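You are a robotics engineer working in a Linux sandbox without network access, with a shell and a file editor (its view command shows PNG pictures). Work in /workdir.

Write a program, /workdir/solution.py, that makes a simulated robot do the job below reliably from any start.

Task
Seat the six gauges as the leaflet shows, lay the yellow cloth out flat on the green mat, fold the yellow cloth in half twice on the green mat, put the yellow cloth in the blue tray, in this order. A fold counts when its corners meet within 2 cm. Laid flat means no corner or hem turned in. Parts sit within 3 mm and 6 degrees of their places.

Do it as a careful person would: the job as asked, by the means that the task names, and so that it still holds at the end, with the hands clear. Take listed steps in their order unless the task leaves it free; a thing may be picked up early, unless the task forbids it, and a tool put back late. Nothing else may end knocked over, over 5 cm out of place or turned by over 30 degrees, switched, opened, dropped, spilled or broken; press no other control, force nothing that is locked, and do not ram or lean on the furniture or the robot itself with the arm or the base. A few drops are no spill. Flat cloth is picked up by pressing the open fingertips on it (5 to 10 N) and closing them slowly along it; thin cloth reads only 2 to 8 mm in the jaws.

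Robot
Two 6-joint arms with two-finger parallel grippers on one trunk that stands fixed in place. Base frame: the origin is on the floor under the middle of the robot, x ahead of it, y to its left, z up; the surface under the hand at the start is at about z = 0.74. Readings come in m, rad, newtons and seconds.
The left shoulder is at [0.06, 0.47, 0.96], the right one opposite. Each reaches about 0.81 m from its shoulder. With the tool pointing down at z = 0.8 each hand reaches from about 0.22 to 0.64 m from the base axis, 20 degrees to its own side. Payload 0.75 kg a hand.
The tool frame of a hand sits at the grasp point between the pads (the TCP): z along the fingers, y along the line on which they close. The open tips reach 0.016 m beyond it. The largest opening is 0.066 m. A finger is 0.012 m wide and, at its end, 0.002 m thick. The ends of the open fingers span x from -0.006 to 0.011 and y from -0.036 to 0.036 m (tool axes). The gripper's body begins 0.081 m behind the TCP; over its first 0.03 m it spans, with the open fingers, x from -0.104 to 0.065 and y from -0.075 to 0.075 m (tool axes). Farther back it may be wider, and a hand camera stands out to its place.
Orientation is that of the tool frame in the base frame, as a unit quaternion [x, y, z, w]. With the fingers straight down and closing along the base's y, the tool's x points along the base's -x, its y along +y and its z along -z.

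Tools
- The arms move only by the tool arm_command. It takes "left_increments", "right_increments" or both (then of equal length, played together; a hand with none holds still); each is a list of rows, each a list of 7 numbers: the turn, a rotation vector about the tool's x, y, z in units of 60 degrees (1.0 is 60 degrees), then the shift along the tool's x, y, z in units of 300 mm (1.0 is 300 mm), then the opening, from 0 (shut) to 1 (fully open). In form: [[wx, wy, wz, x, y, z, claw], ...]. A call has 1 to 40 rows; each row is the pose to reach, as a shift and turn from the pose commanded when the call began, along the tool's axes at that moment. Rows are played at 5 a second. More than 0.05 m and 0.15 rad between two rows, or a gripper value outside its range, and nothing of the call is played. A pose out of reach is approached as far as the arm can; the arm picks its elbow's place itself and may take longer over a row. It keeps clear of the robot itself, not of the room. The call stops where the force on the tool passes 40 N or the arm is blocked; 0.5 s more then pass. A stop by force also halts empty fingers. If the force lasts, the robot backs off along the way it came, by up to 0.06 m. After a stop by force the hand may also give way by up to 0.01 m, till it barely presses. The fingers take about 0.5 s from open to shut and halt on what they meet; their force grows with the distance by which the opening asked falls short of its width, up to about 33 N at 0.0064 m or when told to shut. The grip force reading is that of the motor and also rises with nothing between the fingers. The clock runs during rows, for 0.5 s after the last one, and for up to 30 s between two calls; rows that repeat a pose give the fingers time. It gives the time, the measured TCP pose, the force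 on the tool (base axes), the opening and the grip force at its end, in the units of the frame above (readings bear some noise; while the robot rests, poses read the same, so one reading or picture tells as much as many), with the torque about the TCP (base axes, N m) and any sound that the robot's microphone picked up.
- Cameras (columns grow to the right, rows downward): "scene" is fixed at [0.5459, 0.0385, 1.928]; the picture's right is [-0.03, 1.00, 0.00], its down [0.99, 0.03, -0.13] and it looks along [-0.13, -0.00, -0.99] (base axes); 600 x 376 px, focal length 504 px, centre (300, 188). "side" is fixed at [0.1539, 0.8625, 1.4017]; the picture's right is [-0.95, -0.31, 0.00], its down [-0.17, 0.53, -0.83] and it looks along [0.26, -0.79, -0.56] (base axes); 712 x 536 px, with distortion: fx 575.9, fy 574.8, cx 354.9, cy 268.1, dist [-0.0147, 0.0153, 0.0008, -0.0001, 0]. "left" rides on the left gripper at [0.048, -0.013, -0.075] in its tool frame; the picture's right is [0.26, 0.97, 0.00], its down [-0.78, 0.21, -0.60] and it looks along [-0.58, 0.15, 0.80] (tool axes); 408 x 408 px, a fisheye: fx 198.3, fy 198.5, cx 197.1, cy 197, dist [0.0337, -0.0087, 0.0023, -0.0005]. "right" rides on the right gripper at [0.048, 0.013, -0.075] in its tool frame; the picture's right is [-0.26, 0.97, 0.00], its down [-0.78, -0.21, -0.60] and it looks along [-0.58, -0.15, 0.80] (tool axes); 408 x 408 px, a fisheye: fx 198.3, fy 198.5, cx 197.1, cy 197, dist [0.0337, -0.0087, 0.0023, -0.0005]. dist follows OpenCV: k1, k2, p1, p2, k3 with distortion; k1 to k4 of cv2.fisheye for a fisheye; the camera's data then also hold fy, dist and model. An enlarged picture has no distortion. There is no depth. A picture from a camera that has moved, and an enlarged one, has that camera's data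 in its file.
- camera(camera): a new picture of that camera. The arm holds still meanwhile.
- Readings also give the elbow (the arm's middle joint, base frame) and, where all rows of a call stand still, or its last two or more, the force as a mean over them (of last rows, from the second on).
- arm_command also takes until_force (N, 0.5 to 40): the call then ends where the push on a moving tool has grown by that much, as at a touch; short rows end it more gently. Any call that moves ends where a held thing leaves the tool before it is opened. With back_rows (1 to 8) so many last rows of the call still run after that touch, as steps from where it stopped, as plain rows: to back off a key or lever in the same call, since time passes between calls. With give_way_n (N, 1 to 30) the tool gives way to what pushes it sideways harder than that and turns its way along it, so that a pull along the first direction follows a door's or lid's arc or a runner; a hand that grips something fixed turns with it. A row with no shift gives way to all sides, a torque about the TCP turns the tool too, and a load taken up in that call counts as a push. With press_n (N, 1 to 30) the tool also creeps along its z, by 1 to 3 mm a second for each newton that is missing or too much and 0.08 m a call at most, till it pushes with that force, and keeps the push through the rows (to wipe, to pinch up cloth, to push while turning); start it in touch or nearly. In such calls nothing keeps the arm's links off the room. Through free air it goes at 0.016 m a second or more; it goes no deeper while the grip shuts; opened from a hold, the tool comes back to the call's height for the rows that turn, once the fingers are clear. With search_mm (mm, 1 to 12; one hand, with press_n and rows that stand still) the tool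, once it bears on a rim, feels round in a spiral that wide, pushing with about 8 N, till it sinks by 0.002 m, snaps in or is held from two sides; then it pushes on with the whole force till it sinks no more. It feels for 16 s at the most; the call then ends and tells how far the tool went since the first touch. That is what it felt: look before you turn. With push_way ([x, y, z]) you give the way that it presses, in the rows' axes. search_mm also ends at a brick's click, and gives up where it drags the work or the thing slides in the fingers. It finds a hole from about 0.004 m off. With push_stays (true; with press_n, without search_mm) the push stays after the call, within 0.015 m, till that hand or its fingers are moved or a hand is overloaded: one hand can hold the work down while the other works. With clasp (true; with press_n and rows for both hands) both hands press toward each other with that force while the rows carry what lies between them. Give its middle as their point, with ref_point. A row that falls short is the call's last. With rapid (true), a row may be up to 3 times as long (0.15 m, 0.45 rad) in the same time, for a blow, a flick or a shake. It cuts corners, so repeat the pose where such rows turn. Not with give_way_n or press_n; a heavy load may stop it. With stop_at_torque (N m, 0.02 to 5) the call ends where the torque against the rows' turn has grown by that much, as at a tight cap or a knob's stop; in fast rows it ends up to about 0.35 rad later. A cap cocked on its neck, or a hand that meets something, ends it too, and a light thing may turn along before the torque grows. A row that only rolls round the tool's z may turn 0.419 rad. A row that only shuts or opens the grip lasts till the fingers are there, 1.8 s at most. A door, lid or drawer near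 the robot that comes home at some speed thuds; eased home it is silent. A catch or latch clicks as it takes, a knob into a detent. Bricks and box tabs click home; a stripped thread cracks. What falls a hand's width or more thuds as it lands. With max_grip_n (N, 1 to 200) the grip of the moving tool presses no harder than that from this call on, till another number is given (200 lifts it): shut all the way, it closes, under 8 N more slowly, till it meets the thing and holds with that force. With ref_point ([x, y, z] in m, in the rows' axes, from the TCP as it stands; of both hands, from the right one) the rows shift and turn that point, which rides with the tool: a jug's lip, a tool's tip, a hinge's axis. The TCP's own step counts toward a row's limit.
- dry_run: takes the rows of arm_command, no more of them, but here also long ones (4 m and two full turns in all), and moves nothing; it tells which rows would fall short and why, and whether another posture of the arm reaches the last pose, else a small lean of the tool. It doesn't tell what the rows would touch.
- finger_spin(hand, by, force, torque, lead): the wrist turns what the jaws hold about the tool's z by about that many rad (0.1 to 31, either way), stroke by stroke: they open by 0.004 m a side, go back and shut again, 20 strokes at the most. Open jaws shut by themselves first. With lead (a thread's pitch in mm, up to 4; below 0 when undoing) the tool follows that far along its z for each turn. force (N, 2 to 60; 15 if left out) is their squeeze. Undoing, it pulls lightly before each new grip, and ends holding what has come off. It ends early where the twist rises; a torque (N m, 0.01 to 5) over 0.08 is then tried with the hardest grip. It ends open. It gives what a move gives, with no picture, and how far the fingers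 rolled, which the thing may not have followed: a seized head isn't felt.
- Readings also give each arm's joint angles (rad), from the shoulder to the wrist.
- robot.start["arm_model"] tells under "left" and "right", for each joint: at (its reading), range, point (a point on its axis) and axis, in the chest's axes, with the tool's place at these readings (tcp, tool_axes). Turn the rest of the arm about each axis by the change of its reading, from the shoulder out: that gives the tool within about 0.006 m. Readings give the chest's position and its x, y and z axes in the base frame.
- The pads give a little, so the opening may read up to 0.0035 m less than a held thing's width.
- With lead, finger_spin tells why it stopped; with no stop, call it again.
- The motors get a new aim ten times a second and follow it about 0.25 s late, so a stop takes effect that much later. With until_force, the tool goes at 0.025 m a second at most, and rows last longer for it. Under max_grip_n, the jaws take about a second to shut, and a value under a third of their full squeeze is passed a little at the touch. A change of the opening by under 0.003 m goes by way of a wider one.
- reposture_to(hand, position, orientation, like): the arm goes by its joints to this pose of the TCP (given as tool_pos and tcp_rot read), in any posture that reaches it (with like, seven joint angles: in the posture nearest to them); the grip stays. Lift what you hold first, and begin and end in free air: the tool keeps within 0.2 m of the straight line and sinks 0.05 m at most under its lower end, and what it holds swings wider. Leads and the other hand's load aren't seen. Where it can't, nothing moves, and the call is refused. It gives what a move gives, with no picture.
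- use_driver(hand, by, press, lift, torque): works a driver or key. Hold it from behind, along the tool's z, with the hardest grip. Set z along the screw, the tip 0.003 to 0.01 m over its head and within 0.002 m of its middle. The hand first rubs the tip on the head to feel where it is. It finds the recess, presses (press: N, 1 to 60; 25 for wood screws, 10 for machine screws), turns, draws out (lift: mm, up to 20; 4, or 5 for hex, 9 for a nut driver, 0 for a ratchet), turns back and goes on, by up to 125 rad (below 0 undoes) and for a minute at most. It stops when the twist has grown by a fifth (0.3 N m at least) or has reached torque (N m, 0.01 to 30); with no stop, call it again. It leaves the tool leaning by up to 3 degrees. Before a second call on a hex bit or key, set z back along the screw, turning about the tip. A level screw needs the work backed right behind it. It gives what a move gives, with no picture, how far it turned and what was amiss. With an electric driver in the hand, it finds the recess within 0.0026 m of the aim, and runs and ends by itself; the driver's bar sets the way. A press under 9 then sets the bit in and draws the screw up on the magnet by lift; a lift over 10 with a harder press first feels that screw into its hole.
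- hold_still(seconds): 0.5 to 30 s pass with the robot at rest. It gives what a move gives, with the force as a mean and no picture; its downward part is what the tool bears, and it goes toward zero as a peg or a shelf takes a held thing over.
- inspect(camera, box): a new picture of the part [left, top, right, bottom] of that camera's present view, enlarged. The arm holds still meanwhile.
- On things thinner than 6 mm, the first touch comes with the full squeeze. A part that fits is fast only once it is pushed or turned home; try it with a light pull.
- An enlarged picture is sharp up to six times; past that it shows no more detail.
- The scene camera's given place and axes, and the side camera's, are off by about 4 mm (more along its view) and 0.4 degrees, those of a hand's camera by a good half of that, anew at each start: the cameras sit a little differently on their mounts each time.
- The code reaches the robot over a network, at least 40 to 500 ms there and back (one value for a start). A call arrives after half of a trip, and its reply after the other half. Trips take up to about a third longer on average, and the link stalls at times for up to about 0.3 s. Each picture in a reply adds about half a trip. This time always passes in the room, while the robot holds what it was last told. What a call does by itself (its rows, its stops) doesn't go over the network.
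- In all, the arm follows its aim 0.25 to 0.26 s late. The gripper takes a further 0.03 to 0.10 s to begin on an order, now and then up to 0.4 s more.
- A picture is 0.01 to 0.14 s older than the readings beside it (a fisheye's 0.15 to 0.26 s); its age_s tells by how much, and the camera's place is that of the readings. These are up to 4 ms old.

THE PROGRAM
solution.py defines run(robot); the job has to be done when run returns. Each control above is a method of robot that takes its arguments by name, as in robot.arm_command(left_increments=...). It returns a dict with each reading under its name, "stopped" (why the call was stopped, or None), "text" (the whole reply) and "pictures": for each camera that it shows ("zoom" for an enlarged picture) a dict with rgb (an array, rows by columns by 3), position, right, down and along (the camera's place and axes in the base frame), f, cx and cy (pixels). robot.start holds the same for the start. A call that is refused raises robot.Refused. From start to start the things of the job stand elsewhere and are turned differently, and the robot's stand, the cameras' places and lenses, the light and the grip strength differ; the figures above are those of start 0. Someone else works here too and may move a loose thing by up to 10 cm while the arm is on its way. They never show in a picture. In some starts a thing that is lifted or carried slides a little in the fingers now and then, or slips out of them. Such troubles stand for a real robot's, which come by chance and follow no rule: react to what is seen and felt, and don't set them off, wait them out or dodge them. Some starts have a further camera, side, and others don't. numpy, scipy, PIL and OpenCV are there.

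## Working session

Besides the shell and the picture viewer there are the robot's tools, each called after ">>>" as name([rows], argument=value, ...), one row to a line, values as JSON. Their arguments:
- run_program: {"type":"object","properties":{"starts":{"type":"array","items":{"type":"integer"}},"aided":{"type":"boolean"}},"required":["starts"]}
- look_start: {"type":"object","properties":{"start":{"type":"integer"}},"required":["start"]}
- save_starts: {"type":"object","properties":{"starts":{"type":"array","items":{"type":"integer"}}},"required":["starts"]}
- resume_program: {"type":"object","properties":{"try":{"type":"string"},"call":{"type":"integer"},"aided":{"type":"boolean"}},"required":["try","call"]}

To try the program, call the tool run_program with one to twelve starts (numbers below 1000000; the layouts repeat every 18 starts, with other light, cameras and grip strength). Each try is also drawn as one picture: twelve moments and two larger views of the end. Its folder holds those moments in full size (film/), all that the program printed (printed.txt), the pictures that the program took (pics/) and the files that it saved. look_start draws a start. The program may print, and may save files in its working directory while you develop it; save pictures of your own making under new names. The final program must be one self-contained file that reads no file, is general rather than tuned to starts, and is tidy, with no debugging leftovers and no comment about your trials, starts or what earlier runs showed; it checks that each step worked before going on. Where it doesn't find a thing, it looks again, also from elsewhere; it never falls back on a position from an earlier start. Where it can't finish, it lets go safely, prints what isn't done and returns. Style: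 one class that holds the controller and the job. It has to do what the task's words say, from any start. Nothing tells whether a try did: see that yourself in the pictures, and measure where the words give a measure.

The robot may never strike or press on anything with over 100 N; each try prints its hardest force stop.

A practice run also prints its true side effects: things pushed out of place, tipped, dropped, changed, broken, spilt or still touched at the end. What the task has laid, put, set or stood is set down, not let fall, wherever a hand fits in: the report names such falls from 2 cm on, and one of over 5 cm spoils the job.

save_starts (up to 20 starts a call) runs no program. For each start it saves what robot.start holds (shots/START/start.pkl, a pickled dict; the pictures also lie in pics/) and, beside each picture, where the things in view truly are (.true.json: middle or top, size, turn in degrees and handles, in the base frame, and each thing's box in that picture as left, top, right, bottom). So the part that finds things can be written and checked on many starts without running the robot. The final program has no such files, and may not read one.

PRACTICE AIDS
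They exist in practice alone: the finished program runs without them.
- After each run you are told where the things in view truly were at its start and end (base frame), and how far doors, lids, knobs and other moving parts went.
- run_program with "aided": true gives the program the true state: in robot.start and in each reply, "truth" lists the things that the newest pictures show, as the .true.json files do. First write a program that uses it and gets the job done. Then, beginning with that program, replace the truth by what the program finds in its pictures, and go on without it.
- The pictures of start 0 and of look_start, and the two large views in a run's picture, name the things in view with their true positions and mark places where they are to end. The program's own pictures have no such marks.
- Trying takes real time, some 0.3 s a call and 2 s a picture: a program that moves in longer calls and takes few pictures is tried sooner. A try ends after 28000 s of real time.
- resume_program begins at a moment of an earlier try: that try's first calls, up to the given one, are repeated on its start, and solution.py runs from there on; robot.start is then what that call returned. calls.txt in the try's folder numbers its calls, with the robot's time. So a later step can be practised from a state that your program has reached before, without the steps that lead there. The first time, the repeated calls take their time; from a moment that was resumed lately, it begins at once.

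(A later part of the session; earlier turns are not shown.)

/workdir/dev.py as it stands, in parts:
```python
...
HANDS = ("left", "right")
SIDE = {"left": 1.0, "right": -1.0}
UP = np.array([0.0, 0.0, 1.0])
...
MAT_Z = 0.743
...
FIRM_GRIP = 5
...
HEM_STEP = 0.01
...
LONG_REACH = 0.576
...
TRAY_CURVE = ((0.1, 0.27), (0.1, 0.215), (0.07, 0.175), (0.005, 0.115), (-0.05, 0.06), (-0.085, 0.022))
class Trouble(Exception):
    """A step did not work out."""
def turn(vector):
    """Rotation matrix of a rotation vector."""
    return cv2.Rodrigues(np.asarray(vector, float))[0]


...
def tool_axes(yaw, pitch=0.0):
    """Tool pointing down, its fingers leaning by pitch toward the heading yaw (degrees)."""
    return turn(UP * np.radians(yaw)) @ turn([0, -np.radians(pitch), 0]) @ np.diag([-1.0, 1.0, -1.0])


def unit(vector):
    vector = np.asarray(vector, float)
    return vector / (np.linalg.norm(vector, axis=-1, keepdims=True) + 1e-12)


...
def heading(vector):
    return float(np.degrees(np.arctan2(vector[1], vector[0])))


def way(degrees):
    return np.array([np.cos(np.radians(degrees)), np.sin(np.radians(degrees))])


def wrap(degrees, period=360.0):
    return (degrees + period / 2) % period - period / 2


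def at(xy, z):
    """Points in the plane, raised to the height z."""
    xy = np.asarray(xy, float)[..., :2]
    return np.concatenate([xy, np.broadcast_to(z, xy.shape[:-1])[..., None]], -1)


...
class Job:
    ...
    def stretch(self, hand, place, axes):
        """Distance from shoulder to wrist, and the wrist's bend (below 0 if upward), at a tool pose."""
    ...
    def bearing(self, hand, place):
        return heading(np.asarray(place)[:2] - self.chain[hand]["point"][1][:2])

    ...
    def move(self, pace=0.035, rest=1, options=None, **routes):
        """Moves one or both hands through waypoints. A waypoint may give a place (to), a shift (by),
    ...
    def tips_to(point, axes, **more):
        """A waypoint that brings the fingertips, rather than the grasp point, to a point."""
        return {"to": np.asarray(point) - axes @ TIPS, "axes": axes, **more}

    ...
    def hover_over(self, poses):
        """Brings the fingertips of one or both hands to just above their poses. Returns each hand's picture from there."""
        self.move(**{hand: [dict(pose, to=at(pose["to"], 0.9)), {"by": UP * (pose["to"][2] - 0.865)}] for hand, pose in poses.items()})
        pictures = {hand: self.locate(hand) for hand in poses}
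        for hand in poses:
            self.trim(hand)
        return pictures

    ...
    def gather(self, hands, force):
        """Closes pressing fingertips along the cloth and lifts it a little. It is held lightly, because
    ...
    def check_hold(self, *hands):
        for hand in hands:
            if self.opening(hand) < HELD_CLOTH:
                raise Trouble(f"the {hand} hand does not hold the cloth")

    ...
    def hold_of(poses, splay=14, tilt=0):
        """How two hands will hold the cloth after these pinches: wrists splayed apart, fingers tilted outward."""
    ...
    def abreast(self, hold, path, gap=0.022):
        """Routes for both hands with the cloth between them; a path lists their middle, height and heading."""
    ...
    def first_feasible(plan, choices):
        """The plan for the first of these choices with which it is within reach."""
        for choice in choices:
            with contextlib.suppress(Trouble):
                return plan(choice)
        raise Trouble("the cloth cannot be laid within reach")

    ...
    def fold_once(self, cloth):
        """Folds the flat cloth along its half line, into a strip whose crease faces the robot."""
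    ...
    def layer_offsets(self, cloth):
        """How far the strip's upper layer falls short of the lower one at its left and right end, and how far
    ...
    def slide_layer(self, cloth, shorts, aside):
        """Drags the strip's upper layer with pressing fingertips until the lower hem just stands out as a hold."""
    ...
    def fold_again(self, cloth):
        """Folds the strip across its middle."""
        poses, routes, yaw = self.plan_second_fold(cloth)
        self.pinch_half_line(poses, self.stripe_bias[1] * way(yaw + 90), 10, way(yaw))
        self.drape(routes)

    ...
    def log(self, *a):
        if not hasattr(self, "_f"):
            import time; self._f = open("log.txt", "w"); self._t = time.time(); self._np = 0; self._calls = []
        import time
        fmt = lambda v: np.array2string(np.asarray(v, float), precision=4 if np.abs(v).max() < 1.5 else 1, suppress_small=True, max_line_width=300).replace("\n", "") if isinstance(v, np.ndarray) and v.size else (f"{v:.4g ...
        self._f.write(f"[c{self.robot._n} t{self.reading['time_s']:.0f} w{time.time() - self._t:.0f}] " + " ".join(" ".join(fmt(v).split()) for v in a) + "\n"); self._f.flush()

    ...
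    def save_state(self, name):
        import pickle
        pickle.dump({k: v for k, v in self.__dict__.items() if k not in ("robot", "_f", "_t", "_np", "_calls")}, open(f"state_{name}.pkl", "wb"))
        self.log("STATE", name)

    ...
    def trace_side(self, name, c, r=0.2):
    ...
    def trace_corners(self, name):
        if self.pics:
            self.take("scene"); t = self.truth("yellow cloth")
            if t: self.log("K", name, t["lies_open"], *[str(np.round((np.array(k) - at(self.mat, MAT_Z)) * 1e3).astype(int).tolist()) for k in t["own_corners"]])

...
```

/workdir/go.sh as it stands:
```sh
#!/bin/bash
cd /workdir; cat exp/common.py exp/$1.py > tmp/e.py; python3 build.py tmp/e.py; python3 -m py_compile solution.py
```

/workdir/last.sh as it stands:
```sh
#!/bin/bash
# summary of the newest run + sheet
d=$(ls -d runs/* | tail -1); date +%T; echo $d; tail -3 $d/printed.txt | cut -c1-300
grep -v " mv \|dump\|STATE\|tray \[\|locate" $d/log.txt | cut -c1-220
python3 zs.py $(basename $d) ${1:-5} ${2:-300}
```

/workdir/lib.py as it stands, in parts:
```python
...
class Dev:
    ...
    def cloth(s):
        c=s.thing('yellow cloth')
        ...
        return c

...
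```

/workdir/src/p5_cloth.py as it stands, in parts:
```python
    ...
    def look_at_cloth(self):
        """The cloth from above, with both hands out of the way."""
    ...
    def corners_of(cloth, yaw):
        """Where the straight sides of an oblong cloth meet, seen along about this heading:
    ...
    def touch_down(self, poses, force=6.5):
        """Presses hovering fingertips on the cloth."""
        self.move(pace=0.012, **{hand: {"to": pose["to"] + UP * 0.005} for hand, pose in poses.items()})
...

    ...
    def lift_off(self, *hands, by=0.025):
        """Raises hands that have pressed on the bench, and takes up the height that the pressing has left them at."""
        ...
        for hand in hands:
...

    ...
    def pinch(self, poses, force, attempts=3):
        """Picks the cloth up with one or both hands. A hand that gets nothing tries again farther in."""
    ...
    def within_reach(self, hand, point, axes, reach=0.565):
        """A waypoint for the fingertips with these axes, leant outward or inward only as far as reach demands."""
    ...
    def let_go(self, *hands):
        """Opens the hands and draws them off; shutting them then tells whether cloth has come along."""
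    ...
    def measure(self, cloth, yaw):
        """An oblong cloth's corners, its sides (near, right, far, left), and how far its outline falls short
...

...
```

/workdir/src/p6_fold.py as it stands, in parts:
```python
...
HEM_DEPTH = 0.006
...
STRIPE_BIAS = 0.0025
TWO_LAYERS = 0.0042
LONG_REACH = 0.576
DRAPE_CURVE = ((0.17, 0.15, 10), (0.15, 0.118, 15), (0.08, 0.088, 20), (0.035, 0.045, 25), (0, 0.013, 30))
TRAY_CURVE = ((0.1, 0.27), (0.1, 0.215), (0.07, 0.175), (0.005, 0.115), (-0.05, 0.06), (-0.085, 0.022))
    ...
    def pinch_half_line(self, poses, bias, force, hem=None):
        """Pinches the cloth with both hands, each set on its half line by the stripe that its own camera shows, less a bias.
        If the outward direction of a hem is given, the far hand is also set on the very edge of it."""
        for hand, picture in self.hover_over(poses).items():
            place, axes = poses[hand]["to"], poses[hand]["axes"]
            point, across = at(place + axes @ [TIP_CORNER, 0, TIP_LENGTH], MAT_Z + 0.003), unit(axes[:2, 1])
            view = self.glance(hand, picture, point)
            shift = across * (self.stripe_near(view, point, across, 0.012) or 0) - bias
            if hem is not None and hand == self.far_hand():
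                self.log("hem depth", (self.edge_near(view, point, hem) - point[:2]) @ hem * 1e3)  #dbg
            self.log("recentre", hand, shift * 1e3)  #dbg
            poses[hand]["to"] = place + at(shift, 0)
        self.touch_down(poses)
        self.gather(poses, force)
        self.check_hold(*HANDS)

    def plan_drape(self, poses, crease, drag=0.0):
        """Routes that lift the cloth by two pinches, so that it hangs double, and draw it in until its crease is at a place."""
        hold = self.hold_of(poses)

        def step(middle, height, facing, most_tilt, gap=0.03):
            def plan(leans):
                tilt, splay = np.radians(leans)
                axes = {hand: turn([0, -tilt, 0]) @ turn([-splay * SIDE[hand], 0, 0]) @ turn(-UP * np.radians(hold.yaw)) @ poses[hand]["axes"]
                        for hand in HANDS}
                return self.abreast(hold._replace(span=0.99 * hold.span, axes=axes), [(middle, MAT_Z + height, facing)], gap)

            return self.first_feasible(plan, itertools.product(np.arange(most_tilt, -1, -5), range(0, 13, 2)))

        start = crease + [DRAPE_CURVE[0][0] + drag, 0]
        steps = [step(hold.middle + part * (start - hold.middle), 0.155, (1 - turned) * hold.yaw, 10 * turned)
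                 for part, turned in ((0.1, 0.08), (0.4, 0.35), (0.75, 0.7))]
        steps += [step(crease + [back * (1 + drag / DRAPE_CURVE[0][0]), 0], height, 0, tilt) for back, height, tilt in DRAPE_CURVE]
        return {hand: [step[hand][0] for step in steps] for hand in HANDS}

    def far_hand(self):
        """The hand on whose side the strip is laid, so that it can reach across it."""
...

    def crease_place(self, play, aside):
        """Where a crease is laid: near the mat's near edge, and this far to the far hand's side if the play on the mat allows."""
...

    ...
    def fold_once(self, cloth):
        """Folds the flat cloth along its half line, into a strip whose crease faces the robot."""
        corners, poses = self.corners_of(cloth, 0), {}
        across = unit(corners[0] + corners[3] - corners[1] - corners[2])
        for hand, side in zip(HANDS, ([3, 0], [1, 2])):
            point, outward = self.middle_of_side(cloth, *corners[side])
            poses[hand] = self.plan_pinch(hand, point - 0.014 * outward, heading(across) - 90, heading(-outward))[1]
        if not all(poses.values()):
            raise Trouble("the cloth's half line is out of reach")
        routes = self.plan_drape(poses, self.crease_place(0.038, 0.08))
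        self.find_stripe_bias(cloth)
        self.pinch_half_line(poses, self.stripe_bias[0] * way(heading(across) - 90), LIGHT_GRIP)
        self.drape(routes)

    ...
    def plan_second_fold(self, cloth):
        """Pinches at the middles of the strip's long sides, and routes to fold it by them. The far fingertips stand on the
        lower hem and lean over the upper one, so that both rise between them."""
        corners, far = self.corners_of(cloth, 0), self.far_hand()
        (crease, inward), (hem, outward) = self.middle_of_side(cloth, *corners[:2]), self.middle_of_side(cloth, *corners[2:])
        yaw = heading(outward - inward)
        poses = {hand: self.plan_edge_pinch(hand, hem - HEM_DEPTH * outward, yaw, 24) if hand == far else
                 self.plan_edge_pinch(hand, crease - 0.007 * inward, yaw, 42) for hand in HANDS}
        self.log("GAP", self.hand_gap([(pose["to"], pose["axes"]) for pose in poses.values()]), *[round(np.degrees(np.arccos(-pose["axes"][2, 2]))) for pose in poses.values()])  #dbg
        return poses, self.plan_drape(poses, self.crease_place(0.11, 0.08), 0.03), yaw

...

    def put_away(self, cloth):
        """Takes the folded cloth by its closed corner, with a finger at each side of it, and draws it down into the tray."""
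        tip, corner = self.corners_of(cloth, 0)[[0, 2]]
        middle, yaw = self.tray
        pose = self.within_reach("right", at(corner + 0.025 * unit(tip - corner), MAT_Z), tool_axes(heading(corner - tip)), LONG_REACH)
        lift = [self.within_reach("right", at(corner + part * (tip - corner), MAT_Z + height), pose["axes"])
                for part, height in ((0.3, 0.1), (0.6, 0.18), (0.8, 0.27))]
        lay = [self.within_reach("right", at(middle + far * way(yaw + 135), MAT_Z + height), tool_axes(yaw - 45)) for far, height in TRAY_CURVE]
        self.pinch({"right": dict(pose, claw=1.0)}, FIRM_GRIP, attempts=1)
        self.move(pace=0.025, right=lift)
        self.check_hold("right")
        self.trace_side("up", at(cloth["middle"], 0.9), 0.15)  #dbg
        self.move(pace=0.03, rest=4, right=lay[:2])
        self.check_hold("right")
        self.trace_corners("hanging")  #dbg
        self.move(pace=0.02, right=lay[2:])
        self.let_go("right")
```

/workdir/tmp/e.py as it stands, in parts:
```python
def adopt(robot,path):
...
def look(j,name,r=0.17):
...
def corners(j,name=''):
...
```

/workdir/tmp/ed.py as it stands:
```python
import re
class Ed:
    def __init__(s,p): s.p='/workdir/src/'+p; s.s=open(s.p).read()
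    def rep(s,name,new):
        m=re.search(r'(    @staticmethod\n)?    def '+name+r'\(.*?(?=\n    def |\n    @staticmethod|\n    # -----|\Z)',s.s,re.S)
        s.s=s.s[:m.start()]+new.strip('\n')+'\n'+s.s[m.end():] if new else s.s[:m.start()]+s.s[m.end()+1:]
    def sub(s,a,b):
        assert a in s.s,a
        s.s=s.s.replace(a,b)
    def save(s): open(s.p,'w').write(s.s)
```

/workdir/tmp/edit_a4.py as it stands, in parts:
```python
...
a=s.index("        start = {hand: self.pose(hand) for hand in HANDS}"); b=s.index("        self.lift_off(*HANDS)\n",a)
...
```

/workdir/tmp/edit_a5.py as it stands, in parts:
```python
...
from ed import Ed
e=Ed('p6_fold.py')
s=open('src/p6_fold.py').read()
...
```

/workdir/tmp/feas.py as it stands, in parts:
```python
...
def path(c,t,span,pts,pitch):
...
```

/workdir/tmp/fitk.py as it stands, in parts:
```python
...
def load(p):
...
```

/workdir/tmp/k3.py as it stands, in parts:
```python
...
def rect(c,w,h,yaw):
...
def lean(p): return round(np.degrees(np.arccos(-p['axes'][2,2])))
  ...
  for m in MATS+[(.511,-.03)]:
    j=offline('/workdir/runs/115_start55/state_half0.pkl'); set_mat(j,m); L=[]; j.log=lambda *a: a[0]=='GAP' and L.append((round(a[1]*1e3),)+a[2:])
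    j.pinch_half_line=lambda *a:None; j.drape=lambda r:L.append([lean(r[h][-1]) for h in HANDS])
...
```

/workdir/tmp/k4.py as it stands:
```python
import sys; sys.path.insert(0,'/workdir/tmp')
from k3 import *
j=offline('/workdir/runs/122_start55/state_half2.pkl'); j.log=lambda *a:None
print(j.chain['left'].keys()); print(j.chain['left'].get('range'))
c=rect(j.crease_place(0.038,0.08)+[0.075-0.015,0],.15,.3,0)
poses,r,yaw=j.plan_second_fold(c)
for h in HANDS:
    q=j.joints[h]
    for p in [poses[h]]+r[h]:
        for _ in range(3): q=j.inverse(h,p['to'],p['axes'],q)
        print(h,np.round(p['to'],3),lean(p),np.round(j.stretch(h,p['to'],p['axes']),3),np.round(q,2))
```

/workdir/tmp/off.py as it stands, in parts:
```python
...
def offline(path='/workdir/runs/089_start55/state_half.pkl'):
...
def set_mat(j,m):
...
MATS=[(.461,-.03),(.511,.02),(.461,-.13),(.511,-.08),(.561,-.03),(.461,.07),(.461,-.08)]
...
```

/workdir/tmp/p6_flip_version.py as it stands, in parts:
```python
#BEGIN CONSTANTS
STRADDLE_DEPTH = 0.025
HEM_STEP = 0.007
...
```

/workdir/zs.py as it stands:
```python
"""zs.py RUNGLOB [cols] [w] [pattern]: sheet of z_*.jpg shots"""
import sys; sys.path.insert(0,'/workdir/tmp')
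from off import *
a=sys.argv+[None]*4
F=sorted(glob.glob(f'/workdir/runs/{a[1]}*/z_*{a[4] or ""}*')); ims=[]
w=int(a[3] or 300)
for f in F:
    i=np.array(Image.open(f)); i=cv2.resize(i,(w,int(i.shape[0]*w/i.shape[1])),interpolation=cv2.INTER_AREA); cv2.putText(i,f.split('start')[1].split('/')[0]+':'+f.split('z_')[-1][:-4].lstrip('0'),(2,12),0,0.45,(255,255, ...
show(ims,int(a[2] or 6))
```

```bash
cd /workdir; cat > tmp/edit1.py <<'EOF'
import sys; sys.path.insert(0,'tmp')
from ed import Ed
e=Ed('p6_fold.py')
e.rep('plan_drape','''    def plan_drape(self, poses, crease, curve, swing=0):
        """Routes that lift the cloth by two pinches, so that it hangs double, and draw it in until its crease is at a place.
        A swing in degrees rights hands that lean to one side, and spares their wrists that much of the turn."""
        hold = self.hold_of(poses)

        def step(middle, height, turned, most_tilt):
            def plan(leans):
                axes = {hand: turn([0, -np.radians(leans[0]), 0]) @ turn([-np.radians(leans[1] * SIDE[hand] + swing * turned), 0, 0])
                        @ turn(-UP * np.radians(hold.yaw)) @ poses[hand]["axes"] for hand in HANDS}
                facing = (1 - turned) * hold.yaw - turned * swing
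                return self.abreast(hold._replace(span=0.99 * hold.span, axes=axes), [(middle, MAT_Z + height, facing)], 0.028)

            return self.first_feasible(plan, itertools.product(np.arange(most_tilt, -1, -5), range(0, 15, 2)))

        start = crease + curve[0][0] * way(-swing)
        steps = [step(hold.middle + part * (start - hold.middle), 0.155, turned, 10 * turned)
                 for part, turned in ((0.1, 0.08), (0.4, 0.35), (0.75, 0.7))]
        steps += [step(crease + back * way(-swing), height, 1, tilt) for back, height, tilt in curve]
        return {hand: [step[hand][0] for step in steps] for hand in HANDS}
''')
e.sub("self.plan_drape(poses, self.crease_place(0.11, 0.08), 0.03), yaw","self.plan_drape(poses, self.crease_place(0.1, 0.08) + [0.01, 0], SECOND_DRAPE, 10 * SIDE[far]), yaw")
e.sub("self.plan_drape(poses, self.crease_place(0.038, 0.08))","self.plan_drape(poses, self.crease_place(0.038, 0.08), FIRST_DRAPE)")
e.sub("DRAPE_CURVE = ((0.17, 0.15, 10), (0.15, 0.118, 15), (0.08, 0.088, 20), (0.035, 0.045, 25), (0, 0.013, 30))",
 "FIRST_DRAPE = ((0.17, 0.15, 10), (0.15, 0.118, 15), (0.08, 0.088, 20), (0.035, 0.045, 25), (0, 0.013, 30))\nSECOND_DRAPE = ((0.19, 0.15, 10), (0.168, 0.118, 15), (0.09, 0.088, 15), (0.04, 0.045, 15), (0, 0.015, 15))")
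e.sub("hem - HEM_DEPTH * outward, yaw, 24)","hem - HEM_DEPTH * outward, yaw, 20)")
e.sub("crease - 0.007 * inward, yaw, 42)","crease - 0.019 * inward, yaw, 44)")
e.sub('''        self.gather(poses, force)
        self.check_hold(*HANDS)
''','''        for hands in [HANDS] if hem is None else sorted(([hand] for hand in HANDS), key=lambda hands: self.far_hand() not in hands):
            self.gather(hands, force)
        self.check_hold(*HANDS)
''')
e.save()
EOF
python3 tmp/edit1.py; python3 build.py; python3 tmp/k3.py 2>&1 | cut -c1-200 | awk 'NR%3==1 || !/\]\]/'; python3 tmp/k4.py | tail -n 18
```

```text
(0.461, -0.03) [32, 18] (30, 44, 20) [28, 31, 39, 50, 42, 40, 33, 32] [[43, 41, 38, 35, 37, 36, 30, 27], [19, 19, 20, 20, 18, 18, 16, 15]]
(0.511, 0.02) [19, 31] (30, 20, 44) [28, 35, 40, 51, 44, 40, 29, 28] [[19, 19, 22, 22, 19, 18, 18, 16], [43, 43, 38, 35, 37, 36, 31, 27]]
(0.461, -0.13) [29, 16] (30, 44, 20) [28, 33, 40, 48, 42, 42, 30, 29] [[43, 40, 37, 34, 36, 36, 31, 27], [19, 17, 19, 20, 18, 18, 18, 15]]
(0.511, -0.08) [29, 17] (30, 44, 20) [28, 31, 39, 51, 44, 40, 29, 28] [[43, 41, 38, 35, 37, 36, 31, 27], [19, 19, 21, 22, 19, 18, 18, 16]]
(0.561, -0.03) [23, 18] (30, 44, 20) [34, 34, 41, 73, 50, 42, 36, 28] [[49, 45, 38, 43, 37, 37, 34, 30], [23, 26, 30, 31, 26, 18, 18, 17]]
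(0.461, 0.07) [17, 33] (30, 20, 44) [28, 31, 39, 50, 42, 40, 33, 32] [[19, 18, 19, 20, 18, 18, 16, 15], [43, 41, 38, 35, 37, 36, 30, 27]]
(0.461, -0.08) [33, 17] (30, 44, 20) [28, 31, 39, 50, 42, 40, 33, 32] [[43, 41, 38, 35, 37, 36, 30, 27], [19, 18, 19, 20, 18, 18, 16, 15]]
(0.511, -0.03) [33, 18] (30, 44, 20) [28, 29, 39, 51, 44, 40, 29, 28] [[43, 41, 38, 35, 37, 36, 31, 27], [19, 20, 21, 22, 19, 18, 18, 16]]
left [0.468 0.063 0.761] 20 [0.53  0.846] [ 0.86  0.9   1.19 -0.3   0.84  1.13]
left [0.477 0.068 0.914] 19 [0.556 1.229] [ 0.84  0.72  0.99 -0.23  1.23  1.08]
left [0.507 0.085 0.914] 20 [0.562 1.228] [ 0.78  0.76  0.93 -0.23  1.23  1.41]
left [0.531 0.102 0.913] 21 [0.564 1.2  ] [ 0.73  0.76  0.92 -0.22  1.2   1.87]
left [0.539 0.108 0.908] 21 [0.564 1.187] [ 0.72  0.77  0.93 -0.22  1.18  2.28]
left [0.518 0.11  0.876] 18 [0.563 1.26 ] [ 0.75  0.82  0.93 -0.25  1.26  2.3 ]
left [0.441 0.123 0.847] 18 [0.5   1.057] [ 0.84  0.63  1.39 -0.29  1.05  2.47]
left [0.392 0.133 0.804] 17 [0.452 0.855] [ 0.89  0.58  1.65 -0.32  0.84  2.6 ]
left [0.353 0.141 0.774] 16 [0.411 0.658] [ 0.93  0.55  1.84 -0.34  0.64  2.69]
right [0.335 0.063 0.76 ] 44 [0.553 1.038] [ 1.3   1.05  1.05 -0.89  1.04  1.85]
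right [0.351 0.054 0.911] 43 [0.542 1.099] [ 1.26  0.73  1.13 -0.78  1.1   1.51]
right [0.397 0.025 0.911] 41 [0.504 0.727] [ 1.1   0.58  1.38 -0.67  0.73  1.06]
right [ 0.463 -0.004  0.912] 38 [0.506 0.554] [ 0.85  0.58  1.36 -0.04  0.56 -0.08]
right [ 0.519 -0.019  0.907] 35 [0.549 0.8  ] [ 0.68  0.74  1.07  0.37  0.81 -0.89]
right [ 0.497 -0.015  0.875] 37 [0.52  0.574] [ 0.74  0.7   1.27  0.32  0.58 -0.89]
right [ 0.42  -0.001  0.845] 36 [0.477 0.395] [ 0.87  0.62  1.52  0.24  0.4  -0.73]
right [0.372 0.009 0.803] 31 [0.47  0.388] [ 0.96  0.67  1.56  0.14  0.39 -0.57]
right [0.333 0.016 0.773] 27 [0.466 0.383] [ 1.03  0.71  1.58  0.1   0.39 -0.47]
```

```bash
cd /workdir; ./go.sh e55
```

```text
(no output)
```

>>> resume_program(try="122_start55", call=344, aided=true)

```text
start 55: the program ran to its end; ended at 667 s after 45 calls; force stops 0; side effects: none; picture: runs/124_start55/film.png
truly, at the start (base frame, m): green plug gauge middle [0.341, 0.231, 0.778], turned -74.0 degrees; orange plug gauge middle [0.33, 0.326, 0.778], turned -102.0 degrees; blue plug gauge middle [0.43, 0.564, 0.778], turned 67.0 degrees; black plug gauge middle [0.47, 0.445, 0.778], turned -1.0 degrees; small ring gauge middle [0.372, 0.417, 0.748], turned -155.0 degrees; large ring gauge middle [0.526, 0.507, 0.75], turned 5.0 degrees; yellow cloth middle [0.414, -0.378, 0.759], its own corners [[0.354, -0.329, 0.765], [0.393, -0.428, 0.742], [0.354, -0.422, 0.741], [0.449, -0.274, 0.741]], 19% lying open; green mat top [0.511, 0.02, 0.743], turned 90.0 degrees; cloth tray top [0.636, -0.315, 0.744], turned -90.0 degrees; gauge stand middle [0.586, 0.355, 0.762], turned -90.0 degrees; blue tray middle [0.636, -0.315, 0.755], turned -90.0 degrees
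truly, at the end (base frame, m): green plug gauge middle [0.614, 0.43, 0.792], turned 6.0 degrees; orange plug gauge middle [0.615, 0.382, 0.792], turned -141.0 degrees; blue plug gauge middle [0.616, 0.331, 0.792], turned 80.0 degrees; black plug gauge middle [0.617, 0.279, 0.792], turned -47.0 degrees; small ring gauge middle [0.56, 0.4, 0.778], turned -152.0 degrees; large ring gauge middle [0.561, 0.308, 0.78], turned -27.0 degrees; yellow cloth middle [0.411, 0.053, 0.749], its own corners [[0.491, 0.102, 0.763], [0.486, 0.102, 0.76], [0.493, 0.111, 0.745], [0.489, 0.1, 0.744]], 26% lying open; green mat top [0.511, 0.02, 0.743], turned 90.0 degrees; cloth tray top [0.636, -0.315, 0.744], turned -90.0 degrees
```

```bash
cd /workdir; ./last.sh 7 270 | grep -v " stripe "
```

```text
09:51:37
runs/124_start55
[c2 t605 w1] CLOTH h area 0.4933 rect [155.4 300.4] 0 mid [-0.1054 0.0406]
[c2 t605 w1] TRUE 0.51 0.76 gaps [ 5. 293. 291. 291. 289. 9.] z [17. 14. 2. 3.]
[c4 t605 w2] K half 0.51 [-45, -109, 17] [-48, -107, 14] [-30, 183, 2] [-39, 182, 3]
[c4 t605 w2] [0.2932 0.1484 0.2971 0.1488] [0.0006 0.0019 0.0136 0.0039]
[c4 t605 w2] OFFSETS [6. 7. 8. 4.] [7.3 5.3] 9.021e-14
[c14 t621 w19] CLOTH h area 0.494 rect [154.6 301.5] 0 mid [-0.1057 0.041 ]
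[c14 t621 w19] TRUE 0.51 0.759 gaps [ 4. 292. 290. 290. 288. 13.] z [16. 13. 2. 3.]
[c16 t621 w21] K half 0.51 [-48, -108, 16] [-50, -106, 13] [-30, 183, 2] [-43, 182, 3]
[c16 t621 w21] [0.2937 0.149 0.2968 0.149 ] [0.002 0.0012 0.0147 0.0041]
[c16 t621 w21] OFFSETS [11. 12. 13. 9.] [12.3 10.3] 2.6
[c16 t621 w21] GAP 0.02902 20 44
[c19 t626 w24] hem depth 6
[c19 t626 w24] recentre left [ 0. -1.5]
[c19 t626 w24] recentre right [ 0. -4.5]
[c26 t637 w43] PINCH l2.3mm/12N
[c31 t644 w57] PINCH r4.0mm/11N
[c33 t644 w59] K pinched 0.43 [-42, -87, 16] [-42, -85, 14] [-13, 152, 2] [-33, 158, 2]
[c35 t650 w72] K hanging 0.1 [84, 56, 36] [77, 54, 35] [67, 72, 24] [11, 70, 21]
[c43 t666 w94] CLOTH q area 0.2491 rect [151.8 158.3] -12 mid [-0.098 0.0337]
[c43 t666 w94] TRUE 0.26 0.765 gaps [ 6. 20. 19. 19. 16. 12.] z [20. 17. 2. 1.]
[c45 t666 w95] K quarter 0.26 [-17, 77, 20] [-22, 77, 17] [-15, 86, 2] [-19, 75, 1]
[c45 t666 w95] [0.147 0.1478 0.1499 0.1515] [0.0037 0.0043 0.0044 0.007 ]
```

View /workdir/tmp/sheet.png

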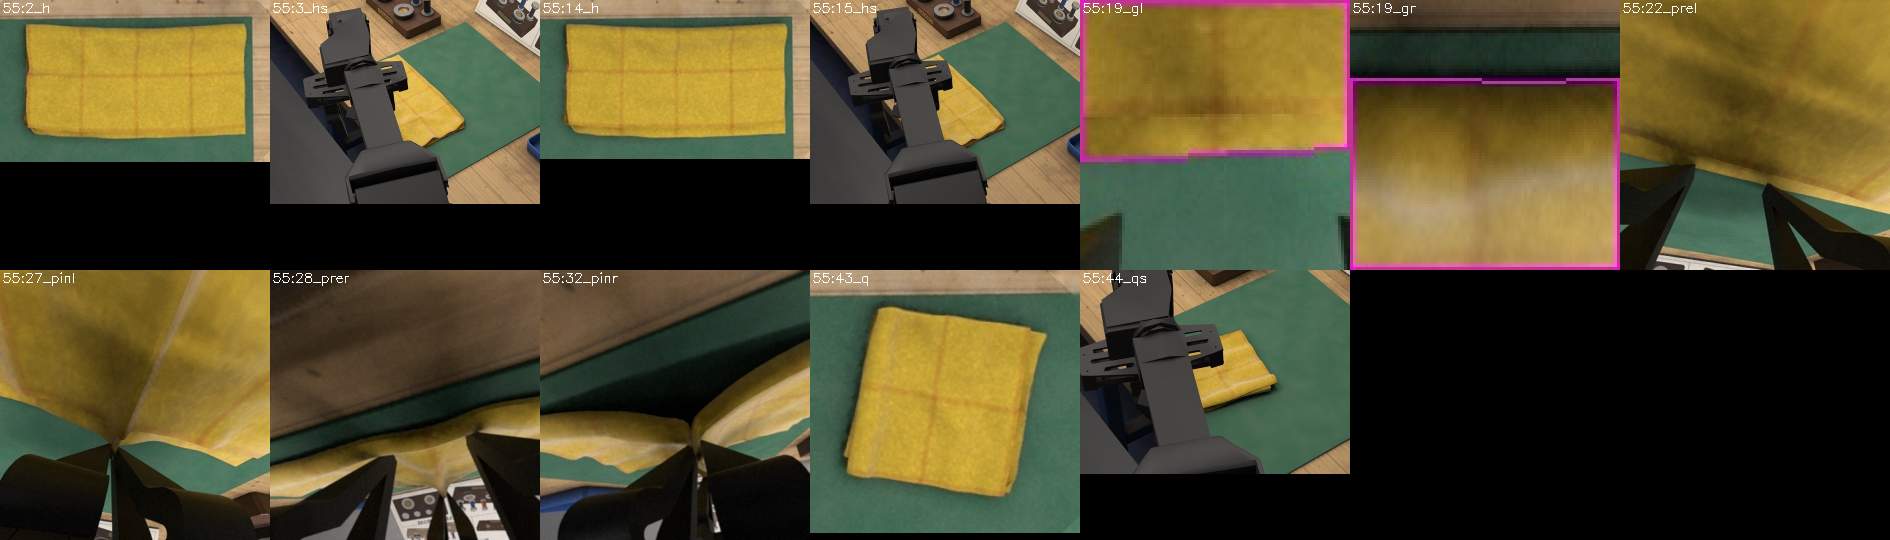

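```bash
cd /workdir; sed -n '/def pinch(/,/def within_reach/p' src/p5_cloth.py; sed -n '/def reach_over/,/^    def /p' src/p3_room.py; sed -n '388,390p' runs/124_start55/calls.txt
cat > exp/e58.py <<'EOF'
def pat(j,hand,points,claw=0.0):
    for point in points:
        pose=dict(j.within_reach(hand,at(point,MAT_Z+0.004),tool_axes(j.bearing(hand,point)),LONG_REACH),claw=claw)
        j.move(**{hand:[dict(pose,to=at(pose['to'],0.86)),dict(pose,to=pose['to']+UP*0.035)]})
        j.touch_down({hand:pose},8)
        j.lift_off(hand,by=0.06)
def run(robot):
    import json
    v=json.load(open('/workdir/tmp/variant.json'))
    j=adopt(robot,'/workdir/runs/'+v['state']); j.pics=True
    c=j.look_at_cloth()
    k=j.corners_of(c,0)
    tip,C=(k[3],k[1]) if j.far_hand()=='left' else (k[2],k[0])
    if v.get('pat'):
        pat(j,j.far_hand(),[tip+0.016*unit(C-tip)])
        c=look(j,'p',0.12); corners(j,'patted')
    corner,other=(tip,C) if v['by']=='tip' else (C,tip)
    inward=heading(other-corner); middle,yaw=j.tray
    point=at(corner+v['depth']*way(inward),MAT_Z); b=j.bearing('right',point)
    roll=v['roll']
    y0=b+wrap(inward+roll-b,180)
    pose=j.within_reach('right',point,tool_axes(y0),LONG_REACH)
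    lift=[j.within_reach('right',at(corner+part*(other-corner),MAT_Z+h),pose['axes']) for part,h in ((0.3,0.1),(0.6,0.18),(0.8,0.27))]
    phi=yaw+v['phi']; y1=wrap(phi+roll,180)
    j.log('yaws',y0,y1,np.degrees(np.arccos(-pose['axes'][2,2])))
    lay=[j.within_reach('right',at(middle-far*way(phi),MAT_Z+h),tool_axes(y1)) for far,h in TRAY_CURVE]
    j.pinch({'right':dict(pose,claw=v['claw'])},v['force'],attempts=1)
    j.move(pace=0.025,right=lift); j.check_hold('right'); j.trace_side('up',at(c['middle'],0.9),0.15)
    j.move(pace=0.03,rest=4,right=lay[:2]); j.trace_side('over',at(middle,0.87),0.15); j.trace_corners('hanging')
    j.move(pace=0.02,right=lay[2:]); j.let_go('right')
    c=look(j,'t',0.12); corners(j,'tray'); j.log(*j.measure(c,0)[1:])
    k=j.corners_of(c,0); tip=k[np.argmax((k-middle)@way(phi)*(1 if v['by']=='tip' else -1))]
    pat(j,'right',[tip+0.016*unit(c['middle']-tip)])
    c=look(j,'tp',0.12); corners(j,'traypat')
EOF
echo '{"state":"124_start55/state_quarter.pkl","pat":1,"by":"C","depth":0.014,"roll":90,"phi":-45,"claw":0.85,"force":10}' > tmp/variant.json; ./go.sh e58
```

```text
    def pinch(self, poses, force, attempts=3):
        """Picks the cloth up with one or both hands. A hand that gets nothing tries again farther in."""
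        for attempt in range(attempts):
            if attempt:
                self.move(rest=0, options={"max_grip_n": 200}, **{hand: {"by": UP * 0.03} for hand in poses})
                poses = {hand: dict(pose, to=pose["to"] + at(pose["inward"], 0)) for hand, pose in poses.items()}
            self.hover_over(poses)
            self.touch_down(poses)
            self.gather(poses, force)
            poses = {hand: pose for hand, pose in poses.items() if self.opening(hand) < HELD_CLOTH}
            if not poses:
                return
        self.check_hold(*poses)

    def check_hold(self, *hands):
        for hand in hands:
            if self.opening(hand) < HELD_CLOTH:
                raise Trouble(f"the {hand} hand does not hold the cloth")

    def within_reach(self, hand, point, axes, reach=0.565):
    def reach_over(self, hand, place, axes, claw):
        """Brings a hand down to a pose from above."""
        now, now_axes = self.goal[hand]
        route = [{"to": at(now, max(now[2], 0.88)), "claw": claw}] if now[2] < 0.88 and length((place - now)[:2]) > 0.05 else []
        if length((place - now)[:2]) > 0.05:
            route.append({"to": at(place, max(place[2], 0.89)), "axes": axes, "claw": claw})
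        self.move(**{hand: route + [{"to": place, "axes": axes, "claw": claw}]})

388 666.3 s inspect
389 666.5 s camera
```

>>> resume_program(try="124_start55", call=389, aided=true)

```text
start 55: the program crashed; ended at 717 s after 35 calls; force stops 0; side effects: none; picture: runs/125_start55/film.png
truly, at the start (base frame, m): green plug gauge middle [0.341, 0.231, 0.778], turned -74.0 degrees; orange plug gauge middle [0.33, 0.326, 0.778], turned -102.0 degrees; blue plug gauge middle [0.43, 0.564, 0.778], turned 67.0 degrees; black plug gauge middle [0.47, 0.445, 0.778], turned -1.0 degrees; small ring gauge middle [0.372, 0.417, 0.748], turned -155.0 degrees; large ring gauge middle [0.526, 0.507, 0.75], turned 5.0 degrees; yellow cloth middle [0.414, -0.378, 0.759], its own corners [[0.354, -0.329, 0.765], [0.393, -0.428, 0.742], [0.354, -0.422, 0.741], [0.449, -0.274, 0.741]], 19% lying open; green mat top [0.511, 0.02, 0.743], turned 90.0 degrees; cloth tray top [0.636, -0.315, 0.744], turned -90.0 degrees; gauge stand middle [0.586, 0.355, 0.762], turned -90.0 degrees; blue tray middle [0.636, -0.315, 0.755], turned -90.0 degrees
truly, at the end (base frame, m): green plug gauge middle [0.614, 0.43, 0.792], turned 6.0 degrees; orange plug gauge middle [0.615, 0.382, 0.792], turned -141.0 degrees; blue plug gauge middle [0.616, 0.331, 0.792], turned 80.0 degrees; black plug gauge middle [0.617, 0.279, 0.792], turned -47.0 degrees; small ring gauge middle [0.56, 0.4, 0.778], turned -152.0 degrees; large ring gauge middle [0.561, 0.308, 0.78], turned -27.0 degrees; yellow cloth middle [0.651, -0.31, 0.758], its own corners [[0.584, -0.278, 0.754], [0.575, -0.287, 0.747], [0.592, -0.27, 0.745], [0.616, -0.215, 0.746]], 24% lying open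; green mat top [0.511, 0.02, 0.743], turned 90.0 degrees; cloth tray top [0.636, -0.315, 0.744], turned -90.0 degrees
Traceback (most recent call last):
  File "solution.py", line 2050, in run
    pat(j,'right',[tip+0.016*unit(c['middle']-tip)])
    ~~~^^^^^^^^^^^^^^^^^^^^^^^^^^^^^^^^^^^^^^^^^^^^^
  File "solution.py", line 2020, in pat
    pose=dict(j.within_reach(hand,at(point,MAT_Z+0.004),tool_axes(j.bearing(hand,point)),LONG_REACH),claw=claw)
              ~~~~~~~~~~~~~~^^^^^^^^^^^^^^^^^^^^^^^^^^^^^^^^^^^^^^^^^^^^^^^^^^^^^^^^^^^^^^^^^^^^^^^^
  File "solution.py", line 1424, in within_reach
    raise Trouble(f"the {hand} hand cannot reach {np.round(point, 2)}")
<run_path>.Trouble: the right hand cannot reach [ 0.62 -0.22  0.75]
```

```bash
cd /workdir; ./last.sh 7 270 | grep -v " stripe "
```

```text
09:56:18
runs/125_start55
  File "solution.py", line 1424, in within_reach
    raise Trouble(f"the {hand} hand cannot reach {np.round(point, 2)}")
<run_path>.Trouble: the right hand cannot reach [ 0.62 -0.22  0.75]
[c9 t679 w13] CLOTH p area 0.2497 rect [151.7 158.2] -12 mid [-0.0979 0.0338]
[c9 t679 w13] TRUE 0.26 0.765 gaps [ 7. 13. 12. 13. 16. 12.] z [12. 15. 2. 1.]
[c11 t679 w14] K patted 0.26 [-14, 78, 12] [-17, 83, 15] [-15, 86, 2] [-19, 75, 1]
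[c11 t679 w14] yaws 125.1 45 0
[c19 t693 w36] PINCH r4.3mm/8N
[c25 t702 w60] K hanging 0.11 [52, -277, 40] [50, -277, 29] [61, -252, 17] [72, -232, 24]
[c33 t716 w80] CLOTH t area 0.2145 rect [145.2 160.3] -18 mid [ 0.1476 -0.3232]
[c33 t716 w80] TRUE 0.24 0.775 gaps [15. 14. 71. 24. 83. 60.] z [11. 4. 2. 3.]
[c35 t716 w82] K tray 0.24 [76, -303, 11] [67, -312, 4] [84, -295, 2] [108, -240, 3]
[c35 t716 w82] [0.1364 0.1549 0.1448 0.1253] [0.0067 0.0098 0.0121 0.0068]
```

View /workdir/tmp/sheet.png

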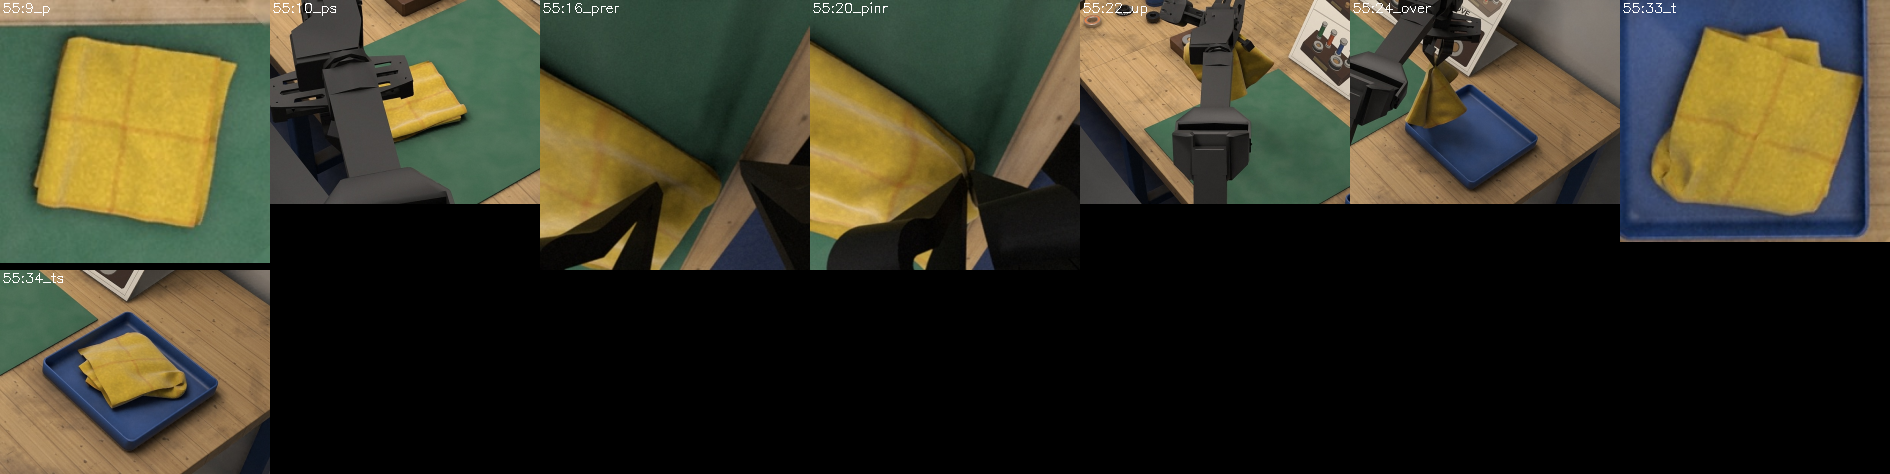

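```bash
cd /workdir; cat > tmp/edit1.py <<'EOF'
import sys; sys.path.insert(0,'tmp')
from ed import Ed
e=Ed('p6_fold.py')
e.sub("self.crease_place(0.1, 0.08) + [0.01, 0], SECOND_DRAPE","self.crease_place(0.1, QUARTER_ASIDE[far]) + [0.01, 0], SECOND_DRAPE")
e.sub("TWO_LAYERS = 0.0042\n",'QUARTER_ASIDE = {"left": 0.0, "right": 0.13}\nSTRADDLE_WIDTH = 0.056\n')
e.rep('put_away','''    def tip_and_root(self, cloth):
        """The corner of the twice folded cloth where its four own corners meet, and the closed corner opposite."""
        return self.corners_of(cloth, 0)[[3, 1] if self.far_hand() == "left" else [2, 0]]

    def pat(self, hand, corner, inward):
        """Presses a corner that stands up flat with the shut fingertips."""
        point = at(corner + 0.016 * inward, MAT_Z + 0.004)
        pose = dict(self.within_reach(hand, point, tool_axes(self.bearing(hand, point)), LONG_REACH), claw=0.0)
        self.hover_over({hand: pose})
        self.touch_down({hand: pose}, 8)
        self.lift_off(hand, by=0.06)

    def plan_straddle(self, cloth, tip, outward):
        """A pinch by the right hand that takes all layers at a corner: a finger stands on the mat at each side of it."""
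        for aside, pitch in itertools.product(sorted(range(-24, 25, 4), key=abs), range(0, 46, 3)):
            frame = np.array([-way(heading(outward) + aside), way(heading(outward) + aside + 90)])
            depths, sides = frame @ (cloth["outline"] - tip).T
            depth = next(depth for depth in depths.min() + np.arange(0.04, 0, -0.001) if np.ptp(sides[depths < depth]) < STRADDLE_WIDTH)
            point = tip + [depth - 0.002, (sides[depths < depth].min() + sides[depths < depth].max()) / 2] @ frame
            pose = self.tips_to(at(point, MAT_Z), tool_axes(heading(outward) + aside, pitch), claw=1.0)
            if self.stretch("right", pose["to"], pose["axes"])[0] < LONG_REACH:
                self.log("STRADDLE", aside, pitch, round((depth - depths.min()) * 1e3))  #dbg
                return pose
        raise Trouble("the folded cloth's corners are out of reach")

    def put_away(self, cloth):
        """Takes the folded cloth by all four corners at once, which keeps them together, and draws it down into the tray."""
        (tip, root), (middle, yaw) = self.tip_and_root(cloth), self.tray
        pose = self.plan_straddle(cloth, tip, unit(tip - root))
        lift = [self.within_reach("right", at(tip + part * (root - tip), MAT_Z + height), pose["axes"])
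                for part, height in ((0.3, 0.1), (0.6, 0.18), (0.8, 0.27))]
        lay = [self.within_reach("right", at(middle + far * way(yaw + 45), MAT_Z + height), tool_axes(yaw + 45, 30)) for far, height in TRAY_CURVE]
        self.log("LEANS", [round(np.degrees(np.arccos(-p["axes"][2, 2]))) for p in lift + lay])  #dbg
        self.hover_over({"right": pose})
        self.touch_down({"right": pose}, 9)
        self.gather(["right"], FIRM_GRIP)
        self.move(pace=0.025, right=lift)
        self.check_hold("right")
        self.trace_side("up", at(cloth["middle"], 0.9), 0.15)  #dbg
        self.move(pace=0.03, rest=4, right=lay[:2])
        self.check_hold("right")
        self.trace_corners("hanging")  #dbg
        self.trace_side("over", at(middle, 0.87), 0.15)  #dbg
        self.move(pace=0.02, right=lay[2:])
        self.let_go("right")
''')
e.save()
EOF
python3 tmp/edit1.py; python3 build.py; cat > tmp/k5.py <<'EOF'
import sys; sys.path.insert(0,'/workdir/tmp')
from k3 import *
for m in MATS+[(.511,-.03)]:
    j=offline('/workdir/runs/115_start55/state_half0.pkl'); set_mat(j,m); L=[]; j.log=lambda *a: a[0] in('STRADDLE','LEANS') and L.append(a[1:])
    for n in 'hover_over touch_down gather move check_hold let_go trace_side trace_corners lift_off'.split(): setattr(j,n,lambda *a,**k:None)
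    try:
        c=rect(j.crease_place(0.038,0.08)+[0.075-0.015,0],.15,.3,0)
        poses,r,yaw=j.plan_second_fold(c); L.append([[lean(p) for p in r[h]] for h in HANDS])
        f=-12*SIDE[j.far_hand()]
        q=rect(j.crease_place(0.1,QUARTER_ASIDE[j.far_hand()])+[0.01,0]+0.07*way(f)-0.01*SIDE[j.far_hand()]*way(f+90),.152,.155,f)
        tip,root=j.tip_and_root(q); L.append(np.round(tip,3))
        j.pat(j.far_hand(),tip,unit(root-tip))
        j.put_away(q)
        j.pat('right',j.tray[0]-0.1*way(45),way(45))
    except Trouble as t: L.append(str(t))
    print(m,*L)
EOF
python3 tmp/k5.py
```

```text
(0.461, -0.03) [[43, 41, 38, 39, 37, 37, 34, 31], [19, 17, 16, 15, 18, 18, 18, 18]] [ 0.497 -0.165] (0, 0, 27) ([0, 0, 0, 35, 30, 30, 30, 30, 30],)
(0.511, 0.02) [[19, 24, 30, 34, 30, 18, 16, 15], [45, 43, 38, 35, 37, 33, 28, 24]] [0.506 0.036] (0, 24, 27) ([24, 24, 24, 51, 46, 35, 30, 30, 30],)
(0.461, -0.13) [[43, 40, 37, 40, 36, 36, 34, 31], [19, 17, 15, 15, 18, 18, 18, 18]] [ 0.497 -0.165] (0, 0, 27) ([0, 0, 0, 32, 30, 30, 30, 30, 30],)
(0.511, -0.08) [[43, 41, 38, 41, 37, 37, 34, 31], [19, 17, 16, 16, 18, 18, 18, 18]] [ 0.506 -0.165] (0, 0, 27) ([0, 0, 2, 45, 40, 32, 30, 30, 30],)
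(0.561, -0.03) [[47, 45, 39, 52, 46, 37, 37, 34], [22, 23, 25, 24, 20, 18, 18, 18]] [ 0.556 -0.165] (0, 0, 27) ([1, 2, 10, 61, 57, 46, 30, 30, 30],)
(0.461, 0.07) [[19, 20, 28, 32, 28, 18, 16, 15], [43, 43, 38, 35, 37, 32, 27, 23]] [0.497 0.036] (0, 21, 27) ([21, 21, 21, 42, 37, 30, 30, 30, 30],)
(0.461, -0.08) [[43, 41, 38, 39, 37, 37, 34, 31], [19, 17, 15, 15, 18, 18, 18, 18]] [ 0.497 -0.165] (0, 0, 27) ([0, 0, 0, 33, 30, 30, 30, 30, 30],)
(0.511, -0.03) [[43, 41, 38, 41, 37, 37, 34, 31], [19, 17, 17, 16, 18, 18, 18, 18]] [ 0.506 -0.165] (0, 0, 27) ([0, 0, 2, 47, 42, 33, 30, 30, 30],)
```

```bash
cd /workdir; cat > exp/e59.py <<'EOF'
def run(robot):
    import json
    v=json.load(open('/workdir/tmp/variant.json'))
    j=adopt(robot,'/workdir/runs/'+v['state']); j.pics=True
    if v['stage']<1:
        j.fold_once(j.look_at_cloth())
    if v['stage']<2:
        for k in range(3):
            c=look(j,'h',0.17); corners(j,'half'); j.log(*j.measure(c,0)[1:]); j.save_state('half%d'%k)
            s,a=j.layer_offsets(c)
            if np.abs(s-HEM_STEP).max()<0.0045 and abs(a)<0.007 or k==2: break
            j.slide_layer(c,s,a)
        j.fold_again(c)
        c=look(j,'q',0.12); corners(j,'quarter'); j.log(*j.measure(c,0)[1:])
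        tip,root=j.tip_and_root(c); j.pat(j.far_hand(),tip,unit(root-tip))
    c=look(j,'p',0.12); corners(j,'patted'); j.save_state('quarter')
    j.put_away(c)
    c=look(j,'t',0.12); corners(j,'tray'); j.log(*j.measure(c,0)[1:]); j.save_state('tray')
    tip=c['outline'][np.argmin(c['outline']@way(45))]
    j.pat('right',tip,unit(c['middle']-tip))
    c=look(j,'tp',0.12); corners(j,'traypat')
EOF
echo '{"state":"122_start55/state_half2.pkl","stage":1}' > tmp/variant.json; ./go.sh e59
```

```text
(no output)
```

>>> resume_program(try="122_start55", call=344, aided=true)

```text
start 55: the program crashed; ended at 732 s after 81 calls; force stops 0; side effects: none; picture: runs/126_start55/film.png
truly, at the start (base frame, m): green plug gauge middle [0.341, 0.231, 0.778], turned -74.0 degrees; orange plug gauge middle [0.33, 0.326, 0.778], turned -102.0 degrees; blue plug gauge middle [0.43, 0.564, 0.778], turned 67.0 degrees; black plug gauge middle [0.47, 0.445, 0.778], turned -1.0 degrees; small ring gauge middle [0.372, 0.417, 0.748], turned -155.0 degrees; large ring gauge middle [0.526, 0.507, 0.75], turned 5.0 degrees; yellow cloth middle [0.414, -0.378, 0.759], its own corners [[0.354, -0.329, 0.765], [0.393, -0.428, 0.742], [0.354, -0.422, 0.741], [0.449, -0.274, 0.741]], 19% lying open; green mat top [0.511, 0.02, 0.743], turned 90.0 degrees; cloth tray top [0.636, -0.315, 0.744], turned -90.0 degrees; gauge stand middle [0.586, 0.355, 0.762], turned -90.0 degrees; blue tray middle [0.636, -0.315, 0.755], turned -90.0 degrees
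truly, at the end (base frame, m): green plug gauge middle [0.614, 0.43, 0.792], turned 6.0 degrees; orange plug gauge middle [0.615, 0.382, 0.792], turned -141.0 degrees; blue plug gauge middle [0.616, 0.331, 0.792], turned 80.0 degrees; black plug gauge middle [0.617, 0.279, 0.792], turned -47.0 degrees; small ring gauge middle [0.56, 0.4, 0.778], turned -152.0 degrees; large ring gauge middle [0.561, 0.308, 0.78], turned -27.0 degrees; yellow cloth middle [0.592, -0.355, 0.758], its own corners [[0.538, -0.422, 0.793], [0.55, -0.401, 0.784], [0.549, -0.396, 0.793], [0.56, -0.376, 0.762]], 21% lying open; green mat top [0.511, 0.02, 0.743], turned 90.0 degrees; cloth tray top [0.636, -0.315, 0.744], turned -90.0 degrees
Traceback (most recent call last):
  File "solution.py", line 2066, in run
    j.pat('right',tip,unit(c['middle']-tip))
    ~~~~~^^^^^^^^^^^^^^^^^^^^^^^^^^^^^^^^^^^
  File "solution.py", line 1885, in pat
    pose = dict(self.within_reach(hand, point, tool_axes(self.bearing(hand, point)), LONG_REACH), claw=0.0)
                ~~~~~~~~~~~~~~~~~^^^^^^^^^^^^^^^^^^^^^^^^^^^^^^^^^^^^^^^^^^^^^^^^^^^^^^^^^^^^^^^
  File "solution.py", line 1425, in within_reach
    raise Trouble(f"the {hand} hand cannot reach {np.round(point, 2)}")
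<run_path>.Trouble: the right hand cannot reach [ 0.56 -0.41  0.75]
```

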